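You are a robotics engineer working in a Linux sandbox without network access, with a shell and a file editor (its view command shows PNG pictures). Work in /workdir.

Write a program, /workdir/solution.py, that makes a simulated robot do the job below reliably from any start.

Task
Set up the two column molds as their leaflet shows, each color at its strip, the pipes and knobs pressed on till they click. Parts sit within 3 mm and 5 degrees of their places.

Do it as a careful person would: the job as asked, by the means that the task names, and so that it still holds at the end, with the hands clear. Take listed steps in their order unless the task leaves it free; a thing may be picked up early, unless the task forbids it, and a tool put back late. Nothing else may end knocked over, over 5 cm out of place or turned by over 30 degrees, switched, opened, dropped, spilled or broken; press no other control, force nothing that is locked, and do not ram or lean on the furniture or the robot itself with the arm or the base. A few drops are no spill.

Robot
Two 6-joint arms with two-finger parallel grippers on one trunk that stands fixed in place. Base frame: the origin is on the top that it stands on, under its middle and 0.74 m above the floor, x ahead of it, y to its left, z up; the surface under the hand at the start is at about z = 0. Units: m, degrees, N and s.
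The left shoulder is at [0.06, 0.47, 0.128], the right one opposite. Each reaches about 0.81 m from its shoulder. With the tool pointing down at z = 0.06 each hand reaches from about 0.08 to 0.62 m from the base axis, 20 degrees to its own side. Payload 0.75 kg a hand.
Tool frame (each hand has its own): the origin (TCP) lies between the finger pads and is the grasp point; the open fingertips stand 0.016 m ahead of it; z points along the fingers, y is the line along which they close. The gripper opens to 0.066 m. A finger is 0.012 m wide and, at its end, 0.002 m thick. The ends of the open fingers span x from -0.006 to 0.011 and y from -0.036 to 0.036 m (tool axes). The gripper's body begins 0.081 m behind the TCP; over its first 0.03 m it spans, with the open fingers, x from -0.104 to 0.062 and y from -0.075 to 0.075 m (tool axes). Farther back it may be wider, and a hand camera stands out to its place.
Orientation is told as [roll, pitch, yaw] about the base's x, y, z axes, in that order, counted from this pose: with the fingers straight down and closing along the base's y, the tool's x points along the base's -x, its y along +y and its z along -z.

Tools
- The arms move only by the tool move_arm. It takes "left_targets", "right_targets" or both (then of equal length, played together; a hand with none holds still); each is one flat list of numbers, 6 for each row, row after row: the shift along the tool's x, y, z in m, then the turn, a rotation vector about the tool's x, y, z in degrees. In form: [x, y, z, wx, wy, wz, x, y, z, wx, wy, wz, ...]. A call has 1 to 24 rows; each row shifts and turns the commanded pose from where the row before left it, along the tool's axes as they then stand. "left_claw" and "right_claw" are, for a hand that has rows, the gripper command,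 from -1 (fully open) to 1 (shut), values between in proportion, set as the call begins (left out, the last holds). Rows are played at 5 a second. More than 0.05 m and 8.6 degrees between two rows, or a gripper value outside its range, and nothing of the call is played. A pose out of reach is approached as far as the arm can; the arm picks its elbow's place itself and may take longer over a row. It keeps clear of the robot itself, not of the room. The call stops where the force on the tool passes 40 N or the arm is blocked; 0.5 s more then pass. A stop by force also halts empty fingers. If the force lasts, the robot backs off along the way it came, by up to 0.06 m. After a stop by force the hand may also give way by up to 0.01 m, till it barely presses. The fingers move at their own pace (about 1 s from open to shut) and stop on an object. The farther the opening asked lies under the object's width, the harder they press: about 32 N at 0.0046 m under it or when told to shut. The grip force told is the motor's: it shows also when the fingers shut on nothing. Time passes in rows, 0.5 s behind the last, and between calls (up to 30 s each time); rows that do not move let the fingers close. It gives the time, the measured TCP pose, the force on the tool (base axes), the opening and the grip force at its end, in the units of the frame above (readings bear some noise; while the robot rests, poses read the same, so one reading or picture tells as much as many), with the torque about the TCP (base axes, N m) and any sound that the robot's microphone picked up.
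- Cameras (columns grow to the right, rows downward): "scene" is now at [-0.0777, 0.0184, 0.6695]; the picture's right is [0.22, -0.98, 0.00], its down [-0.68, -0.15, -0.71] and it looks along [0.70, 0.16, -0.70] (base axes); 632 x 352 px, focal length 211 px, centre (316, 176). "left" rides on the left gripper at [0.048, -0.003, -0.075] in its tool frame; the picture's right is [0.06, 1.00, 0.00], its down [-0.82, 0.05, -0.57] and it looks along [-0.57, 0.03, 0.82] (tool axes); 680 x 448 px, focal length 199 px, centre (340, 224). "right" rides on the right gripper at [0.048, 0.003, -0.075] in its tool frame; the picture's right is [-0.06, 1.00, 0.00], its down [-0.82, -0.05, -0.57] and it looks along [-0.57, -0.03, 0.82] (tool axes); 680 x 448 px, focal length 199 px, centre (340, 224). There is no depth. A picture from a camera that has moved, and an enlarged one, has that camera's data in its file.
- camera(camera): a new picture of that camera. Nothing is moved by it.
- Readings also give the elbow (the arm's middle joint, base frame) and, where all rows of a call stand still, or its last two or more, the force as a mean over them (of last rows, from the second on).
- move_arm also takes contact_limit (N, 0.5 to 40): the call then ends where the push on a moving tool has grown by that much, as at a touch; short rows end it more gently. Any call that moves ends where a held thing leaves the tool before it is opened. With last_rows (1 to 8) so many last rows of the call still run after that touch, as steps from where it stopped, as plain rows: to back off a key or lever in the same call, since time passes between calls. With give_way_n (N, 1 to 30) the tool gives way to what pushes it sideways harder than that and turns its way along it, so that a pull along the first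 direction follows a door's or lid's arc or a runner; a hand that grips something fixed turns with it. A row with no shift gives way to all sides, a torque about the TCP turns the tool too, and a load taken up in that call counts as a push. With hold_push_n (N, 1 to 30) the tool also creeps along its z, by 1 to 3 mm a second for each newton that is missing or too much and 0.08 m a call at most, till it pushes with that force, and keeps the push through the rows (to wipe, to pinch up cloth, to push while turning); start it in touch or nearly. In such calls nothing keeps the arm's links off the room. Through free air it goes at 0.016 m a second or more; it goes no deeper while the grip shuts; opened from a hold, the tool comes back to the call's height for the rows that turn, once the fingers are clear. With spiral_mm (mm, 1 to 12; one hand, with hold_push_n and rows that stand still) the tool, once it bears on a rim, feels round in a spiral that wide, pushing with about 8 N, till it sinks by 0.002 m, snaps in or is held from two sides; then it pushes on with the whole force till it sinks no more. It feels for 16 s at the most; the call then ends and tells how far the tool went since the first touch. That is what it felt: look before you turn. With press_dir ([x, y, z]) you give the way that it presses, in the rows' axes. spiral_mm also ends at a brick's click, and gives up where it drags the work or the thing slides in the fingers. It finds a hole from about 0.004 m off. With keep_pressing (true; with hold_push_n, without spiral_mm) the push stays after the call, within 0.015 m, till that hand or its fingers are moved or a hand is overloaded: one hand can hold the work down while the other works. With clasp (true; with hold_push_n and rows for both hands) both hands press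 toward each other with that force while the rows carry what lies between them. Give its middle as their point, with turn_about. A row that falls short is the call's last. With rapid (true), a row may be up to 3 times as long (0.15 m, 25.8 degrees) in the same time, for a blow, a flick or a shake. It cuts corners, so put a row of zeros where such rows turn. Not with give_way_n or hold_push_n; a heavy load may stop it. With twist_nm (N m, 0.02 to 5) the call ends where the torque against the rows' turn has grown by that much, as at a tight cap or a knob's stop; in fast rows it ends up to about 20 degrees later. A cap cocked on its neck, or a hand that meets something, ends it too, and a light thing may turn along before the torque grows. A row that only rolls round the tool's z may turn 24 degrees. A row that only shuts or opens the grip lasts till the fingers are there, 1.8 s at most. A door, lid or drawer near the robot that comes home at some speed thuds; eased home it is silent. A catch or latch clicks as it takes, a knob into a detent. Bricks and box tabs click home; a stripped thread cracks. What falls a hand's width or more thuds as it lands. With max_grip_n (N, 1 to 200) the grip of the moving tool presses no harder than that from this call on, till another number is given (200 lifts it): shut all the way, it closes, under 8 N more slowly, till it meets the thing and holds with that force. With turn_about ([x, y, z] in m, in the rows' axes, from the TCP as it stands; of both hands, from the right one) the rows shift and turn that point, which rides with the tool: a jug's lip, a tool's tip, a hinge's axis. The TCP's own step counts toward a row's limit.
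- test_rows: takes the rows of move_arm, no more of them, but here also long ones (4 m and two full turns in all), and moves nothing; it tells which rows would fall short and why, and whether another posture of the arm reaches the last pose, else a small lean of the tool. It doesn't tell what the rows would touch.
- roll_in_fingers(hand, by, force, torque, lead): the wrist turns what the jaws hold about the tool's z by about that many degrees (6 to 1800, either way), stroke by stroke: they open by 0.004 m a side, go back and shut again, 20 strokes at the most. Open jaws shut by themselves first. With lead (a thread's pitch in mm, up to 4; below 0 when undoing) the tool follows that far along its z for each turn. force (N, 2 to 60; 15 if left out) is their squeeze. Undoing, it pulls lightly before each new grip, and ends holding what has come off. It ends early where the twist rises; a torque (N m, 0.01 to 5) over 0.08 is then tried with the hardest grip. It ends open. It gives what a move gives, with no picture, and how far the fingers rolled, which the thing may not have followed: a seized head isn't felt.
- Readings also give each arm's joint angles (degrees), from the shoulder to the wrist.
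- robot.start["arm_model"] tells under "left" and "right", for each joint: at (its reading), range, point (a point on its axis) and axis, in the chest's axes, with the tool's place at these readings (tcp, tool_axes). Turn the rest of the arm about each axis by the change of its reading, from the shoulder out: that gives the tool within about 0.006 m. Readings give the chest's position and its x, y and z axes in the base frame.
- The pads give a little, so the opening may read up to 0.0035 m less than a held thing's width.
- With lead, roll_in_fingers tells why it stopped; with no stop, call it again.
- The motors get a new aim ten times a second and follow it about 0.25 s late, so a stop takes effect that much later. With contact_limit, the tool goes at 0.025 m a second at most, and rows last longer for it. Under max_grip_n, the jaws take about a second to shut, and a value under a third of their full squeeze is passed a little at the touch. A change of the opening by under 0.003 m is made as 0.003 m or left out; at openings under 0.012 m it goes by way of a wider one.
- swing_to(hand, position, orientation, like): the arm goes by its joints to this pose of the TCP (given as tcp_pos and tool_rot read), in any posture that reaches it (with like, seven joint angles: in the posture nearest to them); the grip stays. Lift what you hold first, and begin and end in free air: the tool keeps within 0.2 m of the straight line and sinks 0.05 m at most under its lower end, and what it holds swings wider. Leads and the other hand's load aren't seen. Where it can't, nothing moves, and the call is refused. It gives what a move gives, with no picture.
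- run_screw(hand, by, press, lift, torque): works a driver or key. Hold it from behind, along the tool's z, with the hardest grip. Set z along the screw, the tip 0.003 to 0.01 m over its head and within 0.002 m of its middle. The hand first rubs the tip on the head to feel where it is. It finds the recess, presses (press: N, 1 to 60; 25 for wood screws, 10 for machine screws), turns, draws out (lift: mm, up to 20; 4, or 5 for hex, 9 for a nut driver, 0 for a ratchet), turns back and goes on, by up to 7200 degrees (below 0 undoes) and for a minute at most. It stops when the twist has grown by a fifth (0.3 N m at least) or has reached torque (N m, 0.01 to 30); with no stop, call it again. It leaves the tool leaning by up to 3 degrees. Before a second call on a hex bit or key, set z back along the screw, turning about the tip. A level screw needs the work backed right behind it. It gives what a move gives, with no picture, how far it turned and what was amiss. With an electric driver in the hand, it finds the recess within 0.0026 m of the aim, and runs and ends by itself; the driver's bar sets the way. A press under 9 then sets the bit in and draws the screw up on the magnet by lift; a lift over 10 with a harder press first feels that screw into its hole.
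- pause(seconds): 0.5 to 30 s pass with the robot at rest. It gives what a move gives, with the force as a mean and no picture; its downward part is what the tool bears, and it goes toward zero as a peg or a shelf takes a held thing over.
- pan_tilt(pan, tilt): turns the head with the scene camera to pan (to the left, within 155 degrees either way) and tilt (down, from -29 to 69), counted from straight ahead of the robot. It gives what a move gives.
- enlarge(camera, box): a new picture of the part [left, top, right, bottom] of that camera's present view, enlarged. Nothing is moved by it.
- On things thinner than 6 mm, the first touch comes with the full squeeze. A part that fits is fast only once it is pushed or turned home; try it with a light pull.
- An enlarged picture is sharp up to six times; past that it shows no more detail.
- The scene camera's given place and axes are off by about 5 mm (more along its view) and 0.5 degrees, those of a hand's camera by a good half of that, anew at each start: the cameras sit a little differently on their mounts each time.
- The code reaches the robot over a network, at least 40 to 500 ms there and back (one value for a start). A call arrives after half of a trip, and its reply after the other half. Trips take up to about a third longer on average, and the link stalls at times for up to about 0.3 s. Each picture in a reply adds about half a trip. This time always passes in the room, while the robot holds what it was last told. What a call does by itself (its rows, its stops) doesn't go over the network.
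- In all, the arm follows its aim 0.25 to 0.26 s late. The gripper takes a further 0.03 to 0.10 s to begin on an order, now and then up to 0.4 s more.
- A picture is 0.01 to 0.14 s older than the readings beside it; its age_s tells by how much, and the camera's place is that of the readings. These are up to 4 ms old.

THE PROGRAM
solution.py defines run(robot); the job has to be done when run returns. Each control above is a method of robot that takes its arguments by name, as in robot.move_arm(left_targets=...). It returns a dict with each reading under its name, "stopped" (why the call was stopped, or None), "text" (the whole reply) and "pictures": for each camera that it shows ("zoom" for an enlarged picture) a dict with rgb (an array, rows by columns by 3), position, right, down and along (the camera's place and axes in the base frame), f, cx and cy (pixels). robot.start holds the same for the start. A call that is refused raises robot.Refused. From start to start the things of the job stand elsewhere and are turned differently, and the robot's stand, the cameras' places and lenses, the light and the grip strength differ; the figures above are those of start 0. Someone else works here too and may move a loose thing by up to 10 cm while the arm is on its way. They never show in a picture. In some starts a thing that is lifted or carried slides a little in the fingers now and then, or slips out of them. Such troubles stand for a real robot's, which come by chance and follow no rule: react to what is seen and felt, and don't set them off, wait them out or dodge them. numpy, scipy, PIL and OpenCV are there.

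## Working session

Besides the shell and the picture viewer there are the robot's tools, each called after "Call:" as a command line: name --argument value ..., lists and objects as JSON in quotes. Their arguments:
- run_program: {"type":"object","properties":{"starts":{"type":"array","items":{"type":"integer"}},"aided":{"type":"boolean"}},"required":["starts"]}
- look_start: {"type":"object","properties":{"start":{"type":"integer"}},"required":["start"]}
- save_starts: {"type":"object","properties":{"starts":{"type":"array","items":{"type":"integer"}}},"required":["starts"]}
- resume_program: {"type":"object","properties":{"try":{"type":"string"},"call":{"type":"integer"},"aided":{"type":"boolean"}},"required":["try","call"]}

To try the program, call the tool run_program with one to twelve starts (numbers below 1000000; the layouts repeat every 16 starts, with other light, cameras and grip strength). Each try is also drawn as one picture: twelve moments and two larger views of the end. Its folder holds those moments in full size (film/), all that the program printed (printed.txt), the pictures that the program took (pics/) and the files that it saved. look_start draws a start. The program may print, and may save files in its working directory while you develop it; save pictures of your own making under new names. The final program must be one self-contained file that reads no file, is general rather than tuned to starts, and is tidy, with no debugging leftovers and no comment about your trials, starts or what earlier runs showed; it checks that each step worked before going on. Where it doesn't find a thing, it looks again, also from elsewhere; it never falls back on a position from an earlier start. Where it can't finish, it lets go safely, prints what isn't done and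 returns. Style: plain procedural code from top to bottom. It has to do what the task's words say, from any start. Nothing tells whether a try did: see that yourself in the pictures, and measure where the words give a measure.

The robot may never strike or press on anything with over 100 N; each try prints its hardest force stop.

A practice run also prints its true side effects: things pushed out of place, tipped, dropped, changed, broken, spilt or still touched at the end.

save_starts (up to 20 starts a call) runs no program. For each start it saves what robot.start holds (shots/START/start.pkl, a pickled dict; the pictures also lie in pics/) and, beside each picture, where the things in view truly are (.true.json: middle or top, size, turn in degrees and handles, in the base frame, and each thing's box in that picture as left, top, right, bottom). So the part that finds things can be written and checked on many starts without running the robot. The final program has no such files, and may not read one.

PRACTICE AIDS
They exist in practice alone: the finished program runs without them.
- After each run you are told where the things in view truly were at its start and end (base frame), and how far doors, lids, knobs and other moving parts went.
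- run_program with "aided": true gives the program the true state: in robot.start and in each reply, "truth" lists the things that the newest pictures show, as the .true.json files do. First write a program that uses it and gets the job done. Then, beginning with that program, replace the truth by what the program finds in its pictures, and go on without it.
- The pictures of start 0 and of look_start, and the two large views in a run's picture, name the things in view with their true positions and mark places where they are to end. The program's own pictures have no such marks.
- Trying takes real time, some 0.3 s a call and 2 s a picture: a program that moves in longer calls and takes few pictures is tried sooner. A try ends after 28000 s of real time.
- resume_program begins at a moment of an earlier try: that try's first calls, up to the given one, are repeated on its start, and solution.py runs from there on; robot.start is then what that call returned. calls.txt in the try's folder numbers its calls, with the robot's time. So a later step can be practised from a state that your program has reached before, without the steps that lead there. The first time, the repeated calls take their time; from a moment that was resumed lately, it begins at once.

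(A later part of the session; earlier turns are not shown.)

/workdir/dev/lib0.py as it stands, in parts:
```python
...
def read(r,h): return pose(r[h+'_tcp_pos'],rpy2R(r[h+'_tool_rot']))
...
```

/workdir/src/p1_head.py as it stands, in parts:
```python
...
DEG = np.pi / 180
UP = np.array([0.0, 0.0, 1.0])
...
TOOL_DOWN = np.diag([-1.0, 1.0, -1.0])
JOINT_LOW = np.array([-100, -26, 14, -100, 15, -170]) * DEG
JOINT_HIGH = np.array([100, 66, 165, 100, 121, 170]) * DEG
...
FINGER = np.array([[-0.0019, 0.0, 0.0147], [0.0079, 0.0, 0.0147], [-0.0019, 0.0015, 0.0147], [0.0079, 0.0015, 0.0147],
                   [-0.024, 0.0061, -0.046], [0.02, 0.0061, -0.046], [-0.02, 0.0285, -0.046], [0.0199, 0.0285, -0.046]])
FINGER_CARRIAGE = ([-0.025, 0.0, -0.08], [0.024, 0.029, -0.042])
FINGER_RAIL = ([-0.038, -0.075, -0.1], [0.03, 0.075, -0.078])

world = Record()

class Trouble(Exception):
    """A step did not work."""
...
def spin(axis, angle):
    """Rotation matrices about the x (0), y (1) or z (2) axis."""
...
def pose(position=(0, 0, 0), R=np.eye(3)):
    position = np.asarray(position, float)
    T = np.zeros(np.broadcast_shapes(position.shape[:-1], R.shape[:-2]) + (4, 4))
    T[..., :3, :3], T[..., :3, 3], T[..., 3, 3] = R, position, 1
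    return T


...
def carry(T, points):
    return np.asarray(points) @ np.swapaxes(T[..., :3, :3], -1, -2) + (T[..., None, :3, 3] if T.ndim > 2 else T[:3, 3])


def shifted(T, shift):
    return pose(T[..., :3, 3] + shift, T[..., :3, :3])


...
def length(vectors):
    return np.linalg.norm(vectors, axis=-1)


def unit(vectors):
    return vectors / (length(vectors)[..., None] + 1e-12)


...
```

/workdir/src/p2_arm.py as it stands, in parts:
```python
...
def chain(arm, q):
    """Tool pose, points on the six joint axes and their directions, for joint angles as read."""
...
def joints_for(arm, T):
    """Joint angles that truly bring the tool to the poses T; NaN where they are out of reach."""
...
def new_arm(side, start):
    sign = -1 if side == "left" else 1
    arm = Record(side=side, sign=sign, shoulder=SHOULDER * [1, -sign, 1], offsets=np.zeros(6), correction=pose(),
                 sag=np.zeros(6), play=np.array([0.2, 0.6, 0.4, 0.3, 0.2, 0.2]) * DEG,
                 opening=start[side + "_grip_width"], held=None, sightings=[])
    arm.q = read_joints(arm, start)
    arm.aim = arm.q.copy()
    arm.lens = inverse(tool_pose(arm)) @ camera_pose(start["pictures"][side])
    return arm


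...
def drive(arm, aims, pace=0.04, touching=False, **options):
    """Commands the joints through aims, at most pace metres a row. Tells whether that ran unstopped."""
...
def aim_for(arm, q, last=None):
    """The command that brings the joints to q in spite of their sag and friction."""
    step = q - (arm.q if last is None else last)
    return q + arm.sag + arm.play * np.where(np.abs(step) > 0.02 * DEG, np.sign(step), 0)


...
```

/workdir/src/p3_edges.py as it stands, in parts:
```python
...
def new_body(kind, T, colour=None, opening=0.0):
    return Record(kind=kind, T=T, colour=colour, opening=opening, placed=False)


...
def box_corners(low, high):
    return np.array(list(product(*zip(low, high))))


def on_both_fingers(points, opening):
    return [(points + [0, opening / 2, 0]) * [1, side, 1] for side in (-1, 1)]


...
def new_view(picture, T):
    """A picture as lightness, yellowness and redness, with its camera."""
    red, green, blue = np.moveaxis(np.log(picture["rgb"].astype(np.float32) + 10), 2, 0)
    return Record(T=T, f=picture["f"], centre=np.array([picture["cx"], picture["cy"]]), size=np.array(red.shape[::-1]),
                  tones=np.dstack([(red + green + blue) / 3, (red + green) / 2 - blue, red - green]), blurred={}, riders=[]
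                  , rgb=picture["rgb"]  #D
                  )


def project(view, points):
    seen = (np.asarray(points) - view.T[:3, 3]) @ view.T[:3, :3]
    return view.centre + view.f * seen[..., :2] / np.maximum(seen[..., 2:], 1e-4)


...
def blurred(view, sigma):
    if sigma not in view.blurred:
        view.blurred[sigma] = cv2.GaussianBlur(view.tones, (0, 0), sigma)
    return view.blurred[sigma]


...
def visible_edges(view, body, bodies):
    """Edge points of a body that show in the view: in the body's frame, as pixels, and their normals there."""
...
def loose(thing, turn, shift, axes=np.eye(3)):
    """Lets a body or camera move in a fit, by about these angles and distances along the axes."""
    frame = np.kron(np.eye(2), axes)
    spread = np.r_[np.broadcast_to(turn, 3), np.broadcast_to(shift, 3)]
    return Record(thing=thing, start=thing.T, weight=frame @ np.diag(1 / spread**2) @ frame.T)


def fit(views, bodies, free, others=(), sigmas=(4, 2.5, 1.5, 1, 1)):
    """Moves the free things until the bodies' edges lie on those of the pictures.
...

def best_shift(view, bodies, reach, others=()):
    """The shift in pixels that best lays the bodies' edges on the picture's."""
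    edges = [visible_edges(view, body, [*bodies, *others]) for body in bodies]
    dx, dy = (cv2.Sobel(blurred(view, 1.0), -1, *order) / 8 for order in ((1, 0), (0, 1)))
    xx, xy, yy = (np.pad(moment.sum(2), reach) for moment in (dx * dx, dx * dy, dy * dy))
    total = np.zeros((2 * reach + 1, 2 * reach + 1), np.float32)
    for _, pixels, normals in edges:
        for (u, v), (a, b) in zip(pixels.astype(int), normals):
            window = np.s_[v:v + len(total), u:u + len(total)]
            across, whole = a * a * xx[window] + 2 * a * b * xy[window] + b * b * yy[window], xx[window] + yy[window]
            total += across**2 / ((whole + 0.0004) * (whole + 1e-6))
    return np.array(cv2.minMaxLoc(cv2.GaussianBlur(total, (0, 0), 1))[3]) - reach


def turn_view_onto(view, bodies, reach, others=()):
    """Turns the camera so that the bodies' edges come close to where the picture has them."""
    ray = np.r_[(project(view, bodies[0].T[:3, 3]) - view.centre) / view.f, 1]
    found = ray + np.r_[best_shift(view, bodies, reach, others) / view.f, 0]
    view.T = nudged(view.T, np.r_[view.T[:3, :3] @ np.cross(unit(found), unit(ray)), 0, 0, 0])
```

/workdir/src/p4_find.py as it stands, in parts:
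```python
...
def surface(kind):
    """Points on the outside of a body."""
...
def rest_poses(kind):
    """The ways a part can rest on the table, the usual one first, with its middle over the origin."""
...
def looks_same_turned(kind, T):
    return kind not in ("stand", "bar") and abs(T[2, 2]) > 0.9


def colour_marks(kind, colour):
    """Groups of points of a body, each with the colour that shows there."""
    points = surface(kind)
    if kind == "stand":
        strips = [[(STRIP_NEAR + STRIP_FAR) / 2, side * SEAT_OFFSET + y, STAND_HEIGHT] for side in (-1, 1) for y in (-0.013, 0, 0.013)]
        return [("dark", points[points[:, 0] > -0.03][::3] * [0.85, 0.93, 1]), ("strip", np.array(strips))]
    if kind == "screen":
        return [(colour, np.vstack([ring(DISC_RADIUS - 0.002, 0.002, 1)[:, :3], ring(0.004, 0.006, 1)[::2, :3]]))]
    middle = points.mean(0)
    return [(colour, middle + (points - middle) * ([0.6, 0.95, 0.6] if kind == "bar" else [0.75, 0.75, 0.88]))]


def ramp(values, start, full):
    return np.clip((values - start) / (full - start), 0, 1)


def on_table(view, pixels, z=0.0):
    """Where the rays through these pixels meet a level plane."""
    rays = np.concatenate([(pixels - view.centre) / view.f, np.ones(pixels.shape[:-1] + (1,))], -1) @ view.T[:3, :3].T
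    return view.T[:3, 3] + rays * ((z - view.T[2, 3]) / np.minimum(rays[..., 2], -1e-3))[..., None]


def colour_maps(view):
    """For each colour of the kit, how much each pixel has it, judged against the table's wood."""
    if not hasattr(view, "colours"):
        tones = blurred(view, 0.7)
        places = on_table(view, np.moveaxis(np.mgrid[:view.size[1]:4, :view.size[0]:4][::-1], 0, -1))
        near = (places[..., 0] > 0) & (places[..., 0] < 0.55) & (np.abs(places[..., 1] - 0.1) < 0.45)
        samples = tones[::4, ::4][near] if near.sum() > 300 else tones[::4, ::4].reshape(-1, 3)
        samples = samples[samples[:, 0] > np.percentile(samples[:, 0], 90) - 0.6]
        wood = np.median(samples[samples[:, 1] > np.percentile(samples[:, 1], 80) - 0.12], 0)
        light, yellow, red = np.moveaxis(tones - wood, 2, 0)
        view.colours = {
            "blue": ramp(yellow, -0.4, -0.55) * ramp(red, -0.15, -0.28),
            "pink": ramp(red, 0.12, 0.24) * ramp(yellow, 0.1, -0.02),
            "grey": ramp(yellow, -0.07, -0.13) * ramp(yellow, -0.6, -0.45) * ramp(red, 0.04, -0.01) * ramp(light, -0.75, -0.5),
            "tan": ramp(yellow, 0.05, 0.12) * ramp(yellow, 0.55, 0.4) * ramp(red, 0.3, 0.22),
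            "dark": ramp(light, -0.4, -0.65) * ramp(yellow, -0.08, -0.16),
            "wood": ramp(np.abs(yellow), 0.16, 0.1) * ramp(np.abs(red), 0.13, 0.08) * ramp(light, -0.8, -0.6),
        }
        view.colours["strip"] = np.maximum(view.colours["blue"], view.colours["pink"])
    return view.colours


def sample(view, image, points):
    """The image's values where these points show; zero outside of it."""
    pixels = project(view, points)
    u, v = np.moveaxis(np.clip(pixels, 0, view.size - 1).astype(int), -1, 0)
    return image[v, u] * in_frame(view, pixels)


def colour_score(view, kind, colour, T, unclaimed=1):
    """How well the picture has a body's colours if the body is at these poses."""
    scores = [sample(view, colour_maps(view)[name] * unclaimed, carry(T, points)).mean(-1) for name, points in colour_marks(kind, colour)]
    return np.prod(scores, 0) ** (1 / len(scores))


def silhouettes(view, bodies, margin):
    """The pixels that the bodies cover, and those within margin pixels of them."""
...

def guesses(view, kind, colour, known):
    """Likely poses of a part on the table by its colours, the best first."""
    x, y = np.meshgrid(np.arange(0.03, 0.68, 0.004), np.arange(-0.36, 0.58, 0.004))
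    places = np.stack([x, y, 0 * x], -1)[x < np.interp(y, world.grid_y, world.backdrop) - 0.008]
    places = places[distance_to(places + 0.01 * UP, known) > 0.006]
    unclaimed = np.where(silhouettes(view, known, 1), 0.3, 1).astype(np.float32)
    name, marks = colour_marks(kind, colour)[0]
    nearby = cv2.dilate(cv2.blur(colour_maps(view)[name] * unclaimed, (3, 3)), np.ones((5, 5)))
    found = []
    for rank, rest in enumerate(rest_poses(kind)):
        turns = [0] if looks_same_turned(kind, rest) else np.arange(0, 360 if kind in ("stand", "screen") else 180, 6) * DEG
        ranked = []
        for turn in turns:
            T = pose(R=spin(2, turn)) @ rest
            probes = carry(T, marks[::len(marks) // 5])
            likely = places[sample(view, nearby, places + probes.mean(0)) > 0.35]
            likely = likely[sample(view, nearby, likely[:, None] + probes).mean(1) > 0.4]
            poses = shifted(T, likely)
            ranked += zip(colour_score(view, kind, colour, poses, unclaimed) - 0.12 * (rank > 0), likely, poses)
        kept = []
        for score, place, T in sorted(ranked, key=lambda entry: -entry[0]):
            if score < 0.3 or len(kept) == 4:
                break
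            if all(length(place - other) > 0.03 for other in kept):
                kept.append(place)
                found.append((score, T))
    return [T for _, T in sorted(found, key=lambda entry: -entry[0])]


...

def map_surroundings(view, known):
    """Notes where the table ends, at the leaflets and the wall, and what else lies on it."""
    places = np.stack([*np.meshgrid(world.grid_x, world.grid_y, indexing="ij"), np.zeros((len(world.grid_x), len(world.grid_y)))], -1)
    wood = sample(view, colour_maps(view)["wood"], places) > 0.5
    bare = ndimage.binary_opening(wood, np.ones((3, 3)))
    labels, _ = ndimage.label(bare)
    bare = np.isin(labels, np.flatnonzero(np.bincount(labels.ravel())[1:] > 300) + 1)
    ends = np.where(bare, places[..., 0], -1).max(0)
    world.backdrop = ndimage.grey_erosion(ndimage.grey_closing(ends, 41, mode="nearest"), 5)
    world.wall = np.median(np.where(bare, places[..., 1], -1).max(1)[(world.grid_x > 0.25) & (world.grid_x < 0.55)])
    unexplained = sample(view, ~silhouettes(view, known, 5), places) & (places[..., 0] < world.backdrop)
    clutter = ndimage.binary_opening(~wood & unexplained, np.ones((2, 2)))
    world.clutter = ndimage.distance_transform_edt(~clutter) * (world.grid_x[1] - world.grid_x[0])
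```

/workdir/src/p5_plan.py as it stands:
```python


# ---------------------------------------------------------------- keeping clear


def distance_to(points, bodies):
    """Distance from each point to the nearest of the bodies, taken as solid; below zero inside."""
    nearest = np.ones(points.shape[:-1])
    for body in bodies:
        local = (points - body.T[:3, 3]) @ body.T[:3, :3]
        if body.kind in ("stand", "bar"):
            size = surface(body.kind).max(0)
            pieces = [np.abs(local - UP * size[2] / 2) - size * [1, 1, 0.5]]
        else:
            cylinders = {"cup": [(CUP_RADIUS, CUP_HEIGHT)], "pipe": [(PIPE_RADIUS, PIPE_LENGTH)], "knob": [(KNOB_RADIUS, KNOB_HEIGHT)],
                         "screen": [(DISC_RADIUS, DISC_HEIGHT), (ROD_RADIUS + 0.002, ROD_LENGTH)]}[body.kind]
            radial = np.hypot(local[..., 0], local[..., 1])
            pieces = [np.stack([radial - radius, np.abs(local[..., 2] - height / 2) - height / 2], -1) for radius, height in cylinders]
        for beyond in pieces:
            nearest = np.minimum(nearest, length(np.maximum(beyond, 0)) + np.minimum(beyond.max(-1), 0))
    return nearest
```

View /workdir/tmp/m.png

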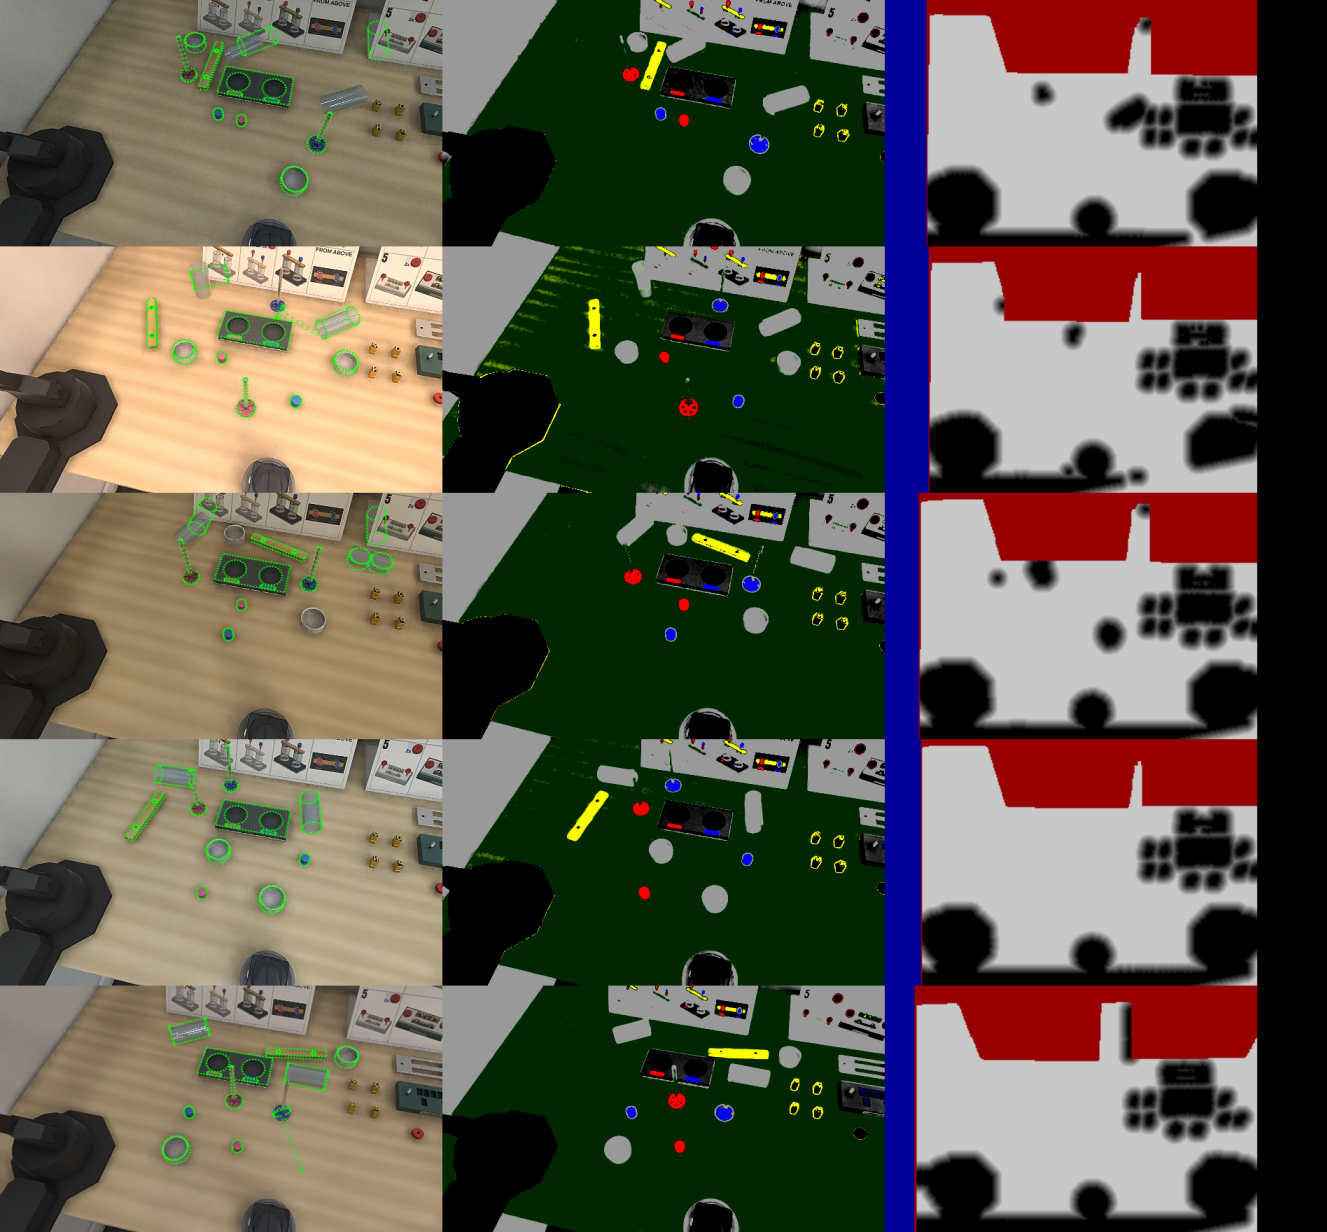

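```bash
cd /workdir; python3 - <<'E'
s=open('src/p3_edges.py').read()
a=s.index("def best_shift");b=s.index("def turn_view_onto")
s=s[:a]+'''def best_shift(view, bodies, reach, others=()):
    """The shift in pixels that best lays the bodies' edges on the picture's, and how well it does."""
    if reach not in view.moments:
        dx, dy = (cv2.Sobel(blurred(view, 1.0), -1, *order) / 8 for order in ((1, 0), (0, 1)))
        view.moments[reach] = [np.pad(moment.sum(2), reach) for moment in (dx * dx, dx * dy, dy * dy)]
    xx, xy, yy = view.moments[reach]
    total, count = np.zeros((2 * reach + 1, 2 * reach + 1), np.float32), 20
    for body in bodies:
        _, pixels, normals = visible_edges(view, body, [*bodies, *others])
        count += len(pixels)
        for (u, v), (a, b) in zip(pixels.astype(int), normals):
            window = np.s_[v:v + len(total), u:u + len(total)]
            across, whole = a * a * xx[window] + 2 * a * b * xy[window] + b * b * yy[window], xx[window] + yy[window]
            total += across**2 / ((whole + 0.0002) * (whole + 1e-6))
    _, best, _, place = cv2.minMaxLoc(cv2.GaussianBlur(total, (0, 0), 1))
    return (np.array(place) - reach) * (best > 0), best / count


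'''+s[b:]
s=s.replace("best_shift(view, bodies, reach, others) / view.f","best_shift(view, bodies, reach, others)[0] / view.f").replace("blurred={}, riders=[]","blurred={}, moments={}, riders=[]")
open('src/p3_edges.py','w').write(s)
s=open('src/p4_find.py').read()
s=s.replace("[0.75, 0.75, 0.88]","[0.85, 0.85, 0.93]")
a=s.index("def guesses");b=s.index("def map_surroundings")
s=s[:a]+'''def before_backdrop(points):
    """How far points lie in front of the leaflets, which lean back."""
    return np.interp(points[..., 1], GRID_Y, world.backdrop) + points[..., 2] * LEAFLET_SLOPE - points[..., 0]


def guesses(view, kind, colour, known):
    """Likely poses of a part on the table by its colours, the best first."""
    places = TABLE[(TABLE[..., 0] > 0.02) & (np.abs(TABLE[..., 1] - 0.1) < 0.48) & (before_backdrop(TABLE) > 0.008)]
    places = places[distance_to(places + 0.01 * UP, known) > 0.006]
    beyond = before_backdrop(on_table(view, pixel_grid(view))) < 0
    unclaimed = np.where(silhouettes(view, known, 1) | beyond, 0.4, 1).astype(np.float32)
    name, marks = colour_marks(kind, colour)[0]
    nearby = cv2.dilate(cv2.blur(colour_maps(view)[name] * unclaimed, (3, 3)), np.ones((5, 5)))
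    found = []
    for rank, rest in enumerate(rest_poses(kind)):
        turns = [0] if looks_same_turned(kind, rest) else np.arange(0, 360 if kind == "stand" else 180, 6) * DEG
        ranked = []
        for turn in turns:
            T = pose(R=spin(2, turn)) @ rest
            probes = carry(T, marks[::len(marks) // 7])
            likely = places[sample(view, nearby, places + probes.mean(0)) > 0.35]
            likely = likely[sample(view, nearby, likely[:, None] + probes).mean(1) > 0.45]
            poses = shifted(T, likely)
            ranked += zip(colour_score(view, kind, colour, poses, unclaimed) - 0.2 * (rank > 0), likely, poses)
        kept = []
        for score, place, T in sorted(ranked, key=lambda entry: -entry[0]):
            if score < 0.25 or len(kept) == 3:
                break
            if all(length(place - other) > 0.03 for other in kept):
                kept.append(place)
                found.append((score, T))
    return [T for _, T in sorted(found, key=lambda entry: -entry[0])]


def fit_on_table(view, body, others, reach, swing=0.0, give=1e-5):
    """Fits a body that rests within reach of its pose and is turned by up to swing.

    give is how far the camera's height may be off.
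    """
    start, pivot = body.T, carry(body.T, colour_marks(body.kind, body.colour)[0][1].mean(0))
    reach = int(reach * view.f / length(pivot - view.T[:3, 3])) + 1
    trials = []
    for turn in [0] if looks_same_turned(body.kind, start) else np.arange(-swing, swing + 0.001, 3 * DEG):
        body.T = pose(pivot, spin(2, turn)) @ shifted(start, -pivot)
        shift, score = best_shift(view, [body], reach, others)
        trials.append((score, shifted(body.T, on_table(view, project(view, pivot) + shift, pivot[2]) - pivot)))
    body.T = max(trials, key=lambda trial: trial[0])[1]
    fit([view], [body], [loose(body, [2 * give, 2 * give, 10 * DEG], [0.01, 0.01, give])], others)
    return body.support * min(1.0, colour_score(view, body.kind, body.colour, body.T) / 0.7) * min(1.0, body.shown / 25)


'''+s[b:]
a=s.index("def map_surroundings")
s=s[:a]+'''def map_surroundings(view, known):
    """Notes where the free table ends, at the leaflets and the wall, and what else lies on it."""
    wood = sample(view, colour_maps(view)["wood"], TABLE) > 0.5
    patches, _ = ndimage.label(ndimage.binary_opening(wood, np.ones((3, 3))))
    bare = np.isin(patches, np.flatnonzero(np.bincount(patches.ravel())[1:] > 300) + 1)
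    ends = np.where(bare, TABLE[..., 0], -1).max(0)
    world.backdrop = ndimage.grey_erosion(ndimage.grey_closing(ends, 41, mode="nearest"), 5)
    world.wall = np.median(np.where(bare, TABLE[..., 1], -1).max(1)[(GRID_X > 0.25) & (GRID_X < 0.55)])
    unexplained = sample(view, ~silhouettes(view, known, int(view.f / 60)), TABLE) & (before_backdrop(TABLE) > 0.01)
    clutter = ndimage.binary_opening(~wood & unexplained, np.ones((2, 2)))
    world.clutter = ndimage.distance_transform_edt(~clutter) * GRID_STEP
'''
s=s.replace("places = on_table(view, np.moveaxis(np.mgrid[:view.size[1]:4, :view.size[0]:4][::-1], 0, -1))","places = on_table(view, pixel_grid(view)[::4, ::4])")
s=s.replace("def colour_maps(view):",'''def pixel_grid(view):
    return np.moveaxis(np.indices(view.size[::-1])[::-1], 0, -1) + 0.5


def colour_maps(view):''')
open('src/p4_find.py','w').write(s)
s=open('src/p1_head.py').read()
s=s.replace("world = Record()",'''# The other bulk of a hand, as boxes in tool axes: motor, depth camera, hand camera.
HAND_BOXES = (([-0.04, -0.022, -0.135], [0.02, 0.022, -0.1]), ([-0.112, -0.021, -0.137], [-0.06, 0.021, -0.095]),
              ([0.03, -0.014, -0.1], [0.062, 0.014, -0.07]))

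# The table is mapped on this grid. Things on it that are no part of the kit count as this high.
GRID_STEP = 0.004
GRID_X, GRID_Y = np.arange(-0.1, 0.8, GRID_STEP), np.arange(-0.6, 0.76, GRID_STEP)
TABLE = np.stack(np.broadcast_arrays(GRID_X[:, None], GRID_Y, 0.0), -1)
CLUTTER_HEIGHT, LEAFLET_HEIGHT, LEAFLET_SLOPE = 0.04, 0.27, np.tan(19 * DEG)

# How each kind is held: the width between the fingers, the spare room on each side when they open, the height
# of the pinch on the part and its depth in the tool, the squeeze, and the tool's best tilt from the part's axis.
HOLDS = {
    "cup": Record(width=0.056, spare=0.005, height=0.018, depth=0.01, force=12, tilt=0),
    "pipe": Record(width=0.05, spare=0.008, height=0.058, depth=0.007, force=30, tilt=45),
    "screen": Record(width=0.008, spare=0.011, height=0.124, depth=0.007, force=20, tilt=0),
    "bar": Record(width=0.022, spare=0.008, height=0.0105, depth=0.01, force=20, tilt=0),
    "knob": Record(width=0.022, spare=0.008, height=0.012, depth=0.009, force=30, tilt=0),
}
HOVER = 0.06

world = Record()''')
open('src/p1_head.py','w').write(s)
E
cat >> src/p5_plan.py <<'E'


def box_points(low, high):
    """Points on the edges and faces of a box."""
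    axes = [np.linspace(a, b, int((b - a) / 0.018) + 2) for a, b in zip(low, high)]
    points = np.array(list(product(*axes)))
    return points[((points == low) | (points == high)).any(1)]


@lru_cache(maxsize=16)
def hand_points(opening):
    """Points of the fingers, and of the rest of the hand, in tool axes."""
    finger = np.vstack([FINGER[:4] + share * (FINGER[4:] - FINGER[:4]) for share in (0, 0.15, 0.3, 0.5, 0.75, 1)])
    bulk = [box_points(*box) for box in (FINGER_RAIL, *HAND_BOXES)] + on_both_fingers(box_corners(*FINGER_CARRIAGE), opening)
    return np.vstack(on_both_fingers(finger, opening)), np.vstack(bulk)


def distance_to_room(points):
    """Distance from each point to the leaflets, the wall, the head's pole and what else lies on the table."""
    x, y, z = np.moveaxis(points, -1, 0)
    cells = [np.clip(((axis - grid[0]) / GRID_STEP + 0.5).astype(int), 0, len(grid) - 1) for axis, grid in ((x, GRID_X), (y, GRID_Y))]
    return np.min([np.hypot(world.clutter[cells[0], cells[1]], np.maximum(z - CLUTTER_HEIGHT, 0)),
                   np.maximum(before_backdrop(points), z - LEAFLET_HEIGHT), world.wall - 0.01 - y, np.hypot(x, y) - 0.05], 0)


def distance_to_link(points, start, end):
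    start, way = start[:, None], (end - start)[:, None]
    share = np.clip(((points - start) * way).sum(-1) / (way * way).sum(-1), 0, 1)
    return length(points - start - share[..., None] * way)


def clearance(arm, q, opening, bodies, target=None, load=None):
    """The least room that the arm has at each of the joint angles q.

    The fingers are guided more exactly than the rest and may come closer, and they may touch the target.
    load is a held part's points in tool axes.
    """
    T, joints, _ = chain(arm, q + arm.offsets)
    T, (shoulder, _, elbow, wrist, _, _) = arm.correction @ T, carry(arm.correction, joints)
    fingers, bulk = (carry(T, points) for points in hand_points(round(opening, 3)))
    shares = np.linspace(0, 1, 7)[:, None]
    links = np.concatenate([elbow[:, None] + shares * (wrist - elbow)[:, None],
                            wrist[:, None] + 0.06 * shares[::3] * T[:, None, :3, 2]], 1)
    groups = [(fingers, -0.004, bodies), (bulk, 0.002, bodies + [target] * (target is not None)), (links, 0.045, bodies)]
    if load is not None:
        groups.append((carry(T, load), 0.0, bodies))
    rooms = [3 * fingers[..., 2].min(1)]
    for points, radius, obstacles in groups:
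        room = np.minimum(distance_to(points, obstacles), distance_to_room(points))
        rooms.append((room if points is fingers else np.minimum(room, points[..., 2])).min(1) - radius)
    hand = np.concatenate([points for points, _, _ in groups if points is not links], 1)
    rooms.append(distance_to_link(hand, elbow, wrist + 0.2 * (elbow - wrist)).min(1) - 0.03)
    rooms.append(distance_to_link(hand, shoulder - 0.1 * UP, elbow).min(1) - 0.07)
    parked = world.arms["left" if arm.side == "right" else "right"].shoulder[1]
    rooms.append(np.abs(hand[..., 1] - parked).min(1) - 0.1)
    return np.min(rooms, 0)


def known_bodies(without=None):
    """The stand and all parts whose place is known and that are not in a hand."""
    held = [arm.held for arm in world.arms.values()]
    return [body for body in [world.stand, *world.parts]
            if body.T is not None and body is not without and not any(body is part for part in held)]


def load_of(arm):
    return None if arm.held is None else carry(arm.in_hand, surface(arm.held.kind))


def route(arm, goal):
    """Joint angles to pass through on a clear way to goal, found by growing a tree from each end."""
    bodies, load, ends = known_bodies(), load_of(arm), np.array([arm.q, goal])
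    at_ends = clearance(arm, ends, arm.opening, bodies, load=load)
    scale = np.array([0.5, 0.5, 0.4, 0.25, 0.25, 0.12])

    def clear(start, end):
        q = np.linspace(start, end, int(length((end - start) * scale) / 0.015) + 2)
        needed = np.minimum(0.03, (at_ends - 0.003 + 0.15 * length((q[:, None] - ends) * scale)).min(1))
        return all(np.all(clearance(arm, q[i::4], arm.opening, bodies, load=load) > needed[i::4]) for i in range(min(4, len(q))))

    trees = [[[arm.q]], [[goal]]]
    path = [arm.q, goal] if clear(arm.q, goal) else None
    for attempt in range(600):
        if path:
            break
        mine, other = trees[attempt % 2], trees[1 - attempt % 2]
        if attempt < 80:
            raised = ends[0] + world.random.random() * (ends[1] - ends[0]) - np.array([0, 12, 8, 0, 0, 0]) * DEG
            q = np.clip(raised + world.random.normal(size=6) * 10 * DEG, JOINT_LOW, JOINT_HIGH)
        else:
            q = world.random.uniform(JOINT_LOW, JOINT_HIGH)
        branch = min(mine, key=lambda nodes: length((nodes[-1] - q) * scale))
        q = branch[-1] + (q - branch[-1]) * min(1.0, 0.15 / length((q - branch[-1]) * scale))
        if clear(branch[-1], q):
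            mine.append(branch + [q])
            facing = min(other, key=lambda nodes: length((nodes[-1] - q) * scale))
            if clear(q, facing[-1]):
                path = (mine[-1] + facing[::-1])[::1 - 2 * (attempt % 2)]
    if not path:
        raise Trouble("no clear way for the arm")
    short, at = [], 0
    while at < len(path) - 1:
        at = next(i for i in range(len(path) - 1, at, -1) if i == at + 1 or clear(path[at], path[i]))
        short.append(path[at])
    return short


def travel(arm, goal):
    """Takes the arm through free air to the joint angles goal."""
    if np.isnan(goal).any():
        raise Trouble("a pose is out of reach")
    arm.correction = arm.mounting
    stops = [arm.q] + route(arm, goal)
    slowing = goal + (stops[-2] - goal) * min(0.5, 2 * DEG / (np.abs(stops[-2] - goal).max() + 1e-9))
    aims = [q + arm.sag for q in stops[1:-1]] + [aim_for(arm, q, stops[-2]) for q in (slowing, (slowing + 3 * goal) / 4, goal)]
    if not drive(arm, aims, pace=0.04 if arm.held is None else 0.03) or np.abs(arm.q - goal).max() > 4 * DEG:
        raise Trouble("the arm was stopped on its way")


# ---------------------------------------------------------------- choosing grasps


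def grasps_for(kind):
    """Tool poses in a part's frame: turned about its axis (first index) and tilted from it (second)."""
    hold = HOLDS[kind]
    turns = np.array([90, 270]) if kind == "bar" else np.arange(0, 360, 15)
    tilts = np.arange(-142.5, 143, 7.5)
    R = spin(2, turns[:, None] * DEG) @ spin(1, tilts * DEG) @ TOOL_DOWN
    return pose(hold.height * UP - R @ [PINCH_X, 0, hold.depth], R), tilts


def way_out(tool):
    """The direction nearest to upward in which open fingers leave what lies between them."""
    return unit(UP - tool[..., :3, 1] * tool[..., 2:3, 1])


def pose_costs(arm, tools, opening, target, lift):
    """How awkward it is to come down by lift to each tool pose; infinite where it can't be done."""
    stages = np.array([joints_for(arm, shifted(tools, share * lift * way_out(tools))) for share in (0, 0.4, 1)])
    usable = ~np.isnan(stages).any((0, -1)) & (tools[..., 2, 2] < -0.4) & (np.abs(tools[..., 2, 1]) < 0.45)
    costs = np.full(usable.shape, np.inf)
    if usable.any():
        q = stages[:, usable]
        bodies = known_bodies(world.part)
        room = np.min([clearance(arm, stage, opening, bodies, target) for stage in q], 0)
        margin = np.minimum(q - JOINT_LOW, JOINT_HIGH - q).min(0)
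        awkward = 4 * ramp(room, 0.02, 0.005) ** 2 + 2 * (ramp(margin, 10 * DEG, 0) ** 2).sum(-1)
        awkward += 0.4 * q[0, :, 3] ** 2 + 0.1 * q[0, :, 5] ** 2 + 6 * tools[usable][:, 2, 1] ** 2
        costs[usable] = np.where((room > 0.006) & (margin.min(-1) > 0), awkward, np.inf)
    return costs


def plan_move(kind, start, goal, lift):
    """The best arm and grasp that take a part from start and set it down at goal, or None."""
    hold, (grasps, tilts) = HOLDS[kind], grasps_for(kind)
    opening, best = hold.width + 2 * hold.spare, None
    for arm in world.arms.values():
        taking = pose_costs(arm, start @ grasps, opening, new_body(kind, start), HOVER)
        if np.isfinite(taking).any():
            setting = pose_costs(arm, goal @ grasps, opening, new_body(kind, goal), lift).min(0)
            costs = taking + setting + ((np.abs(tilts) - hold.tilt) / 25) ** 2 + 0.5 * (not arm.sightings)
            index = np.unravel_index(costs.argmin(), costs.shape)
            if np.isfinite(costs[index]) and (best is None or costs[index] < best.cost):
                best = Record(arm=arm, grasp=grasps[index], cost=costs[index], opening=opening, goal=goal)
    return best


def free_places():
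    """Places on the table with much room around them, the nearest to the stand first."""
    places = TABLE[::8, ::8].reshape(-1, 3)
    places = places[(places[:, 0] > 0.14) & (np.abs(places[:, 1] - 0.1) < 0.35)] + 0.01 * UP
    room = np.minimum(distance_to(places, known_bodies(world.part)), distance_to_room(places))
    order = np.argsort(0.25 * length(places - world.stand.T[:3, 3]) - np.minimum(room, 0.09))
    return [places[i] * [1, 1, 0] for i in order if room[i] > 0.04]


def plan_relay(part, goal, lift):
    """The best move of a part to another place or side on the table from which it can be taken to goal, or None."""
    best, bodies = None, known_bodies(part)
    for place in free_places()[:36:3]:
        for rest in rest_poses(part.kind):
            for turn in [0] if looks_same_turned(part.kind, rest) else (0, 90):
                halfway = pose(place, spin(2, turn * DEG)) @ rest
                points = carry(halfway, surface(part.kind))
                if min(distance_to(points, bodies).min(), distance_to_room(points).min()) < 0.015:
                    continue
                first = plan_move(part.kind, part.T, halfway, HOVER)
                second = first and plan_move(part.kind, halfway, goal, lift)
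                if second and (best is None or first.cost + second.cost < best.cost):
                    best = first
                    best.cost += second.cost
        if best is not None and best.cost < 6:
            break
    return best
E
sed -i 's/^HOVER = 0.06/PINCH_X, HOVER = 0.002, 0.06/' src/p1_head.py
sed -i 's/offsets=np.zeros(6), correction=pose(),/offsets=np.zeros(6), mounting=pose(), correction=pose(),/' src/p2_arm.py
cat > dev/t8.py <<'E'
# offline planning on all layouts from truth
from tools import *
import time,json
s=load();R=s.Record;w=s.world;D=s.DEG
def truth(n):
    T={}
    for f in glob.glob(f'shots/{n}/pics/*.true.json'):
        j=json.load(open(f));j=j if isinstance(j,list) else j.get('things',j)
        for t in j: T[t['name']+str(t['centre'])]=t
    return list(T.values())
for n in range(16):
    st=pickle.load(open(f'shots/{n}/start.pkl','rb'));w.arms={h:s.new_arm(h,st) for h in('left','right')};w.parts=[];w.random=np.random.default_rng(0)
    TT=truth(n);cl=np.zeros(s.TABLE.shape[:2],bool);w.backdrop=np.full(len(s.GRID_Y),0.8);w.stand=None
    for t in TT:
        k=t['name'].split()[-1];c=np.array(t['centre']);y=t['yaw']*D
        if k=='stand': w.stand=s.new_body(k,s.pose(c*[1,1,0]))
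        elif k=='leaflet': w.backdrop[np.abs(s.GRID_Y-c[1])<0.22]=c[0]-0.0965
        elif k in s.HOLDS:
            rest=s.rest_poses(k)[1 if k=='pipe' and t['tilt']<45 else 0]
            w.parts.append(s.new_body(k,s.pose(c*[1,1,0],s.spin(2,y+(np.pi/2 if k=='bar' else 0)))@rest,t['name'].split()[0]))
        elif 'size' in t: cl|=s.length(s.TABLE[...,:2]-c[:2])<0.015
    if w.stand is None: print(n,'no stand');continue
    sx,sy=w.stand.T[:2,3]
    if not (w.backdrop[np.abs(s.GRID_Y-sy)<0.1]<0.7).all(): w.backdrop[np.abs(s.GRID_Y-sy)<0.22]=sx+0.168
    w.clutter=s.ndimage.distance_transform_edt(~cl)*0.004 if cl.any() else np.ones(cl.shape);w.wall=sy+0.55
    out=f'{n} [{len(w.parts)}] ';t0=time.time()
    for kind,side,z,lift in [('cup',1,.013,.03),('cup',-1,.013,.03),('pipe',1,.016,.04),('pipe',-1,.016,.04),('screen',1,.016,.115),('screen',-1,.016,.115),('bar',0,.1125,.06),('knob',1,.146,.035),('knob',-1,.146,.035)]:
        goal=s.pose((sx,sy+side*0.0466,z));c=[p for p in w.parts if p.kind==kind and not p.placed and (kind not in('screen','knob') or p.colour==('pink' if side>0 else 'blue'))]
        if not c: out+='- ';continue
        p=max(c,key=lambda p:p.T[1,3]);w.part=p
        pl=s.plan_move(kind,p.T,goal,lift);r=''
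        if pl is None: pl=s.plan_relay(p,goal,lift);r='*'
        if pl is None: out+=f'{kind}:NONE '
        else: out+=f"{kind[0]}{r}:{pl.arm.side[0].upper()}{np.arctan2(pl.grasp[2,0],-pl.grasp[2,2])/D:.0f}/{pl.cost:.1f} "
        p.T=goal;p.placed=True
    print(out,round(time.time()-t0))
E
python3 -c "
import json,glob
f=sorted(glob.glob('/workdir/shots/2/pics/*.true.json'));j=json.load(open(f[-1]));print(type(j),str(j)[:300])"; python3 dev/t8.py
```

```text
<class 'dict'> {'time_s': 0.0, 'things': [{'name': 'pipe end cup', 'centre': [0.166, 0.183, 0.012], 'size': [0.056, 0.056, 0.024], 'yaw': -35.0, 'tilt': 0, 'foot_top_z': [0.0, 0.024], 'box': [235, 247, 261, 274]}, {'name': 'pink flower screen', 'centre': [0.366, 0.272, 0.071], 'size': [0.042, 0.042, 0.142], 'yaw':
0 [9] c:L0/2.9 c:L0/2.9 p:L60/1.8 p:R60/1.9 s:L0/0.5 s:L-7/0.6 bar:NONE k:L0/0.6 k:L7/1.1  8
1 no stand
2 [9] c:L0/2.9 c:R-7/3.3 p:L-60/2.1 p*:R82/5.6 s:L0/0.5 s:L-7/0.6 bar:NONE k:L0/0.6 k:L0/0.6  11
3 [9] c:L0/2.9 c:R-7/3.3 p:L52/2.1 p:L60/1.4 s:L0/0.5 s:L-15/0.9 b:L0/0.7 k:L0/1.0 k:L0/0.6  6
4 [9] c:L0/3.4 c:L0/2.9 p:L60/2.1 p:R60/2.1 s:L0/0.5 s:L-23/1.3 bar:NONE k:L7/1.1 k:L0/0.6  8
5 [9] c:L0/2.9 c:R-7/3.3 p:L60/1.9 p:R60/2.2 s:L0/0.5 s:L-7/0.6 b:L0/1.8 k:L0/0.9 k:L0/0.6  6
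6 [9] c:L0/2.9 c:L0/3.0 p*:L90/6.3 p:R-60/2.7 s:L0/0.5 s:L-23/1.4 bar:NONE k:L0/0.6 k:L0/0.6  27
7 [9] c:L0/2.9 c:L0/2.9 p:L60/2.2 p*:L82/5.4 s:L0/0.5 s:R-30/2.0 b:L0/0.7 k:L0/0.6 k:L0/0.9  7
8 no stand
9 [9] c:L0/2.9 c:L0/2.9 p:L60/2.7 p:L60/3.4 s:L0/0.5 s:R-23/1.3 b:L0/1.6 k:L15/1.4 k:L7/0.9  6
10 [9] c:L0/2.9 c:L7/3.3 p:L60/2.2 p:R60/1.8 s:L0/0.5 s:L-15/0.9 bar:NONE k:L7/1.0 k:L0/0.6  8
11 [9] c:L0/2.9 c:L-7/3.3 p:L60/1.5 p:L60/1.9 s:L0/0.5 s:L-7/0.6 bar:NONE k:L0/0.9 k:L0/0.6  8
12 [9] c:L0/2.9 c:L0/2.9 p:L60/2.0 p:R-60/2.1 s:L7/0.9 s:L0/0.5 b:L7/3.8 k:L7/1.0 k:L0/0.6  7
13 no stand
14 [9] c:L0/2.9 c:R-23/4.6 p:L60/3.5 p:R60/2.0 s:L0/0.5 s:L0/0.5 b:L7/1.6 k:L0/0.6 k:L0/0.6  6
15 no stand
```

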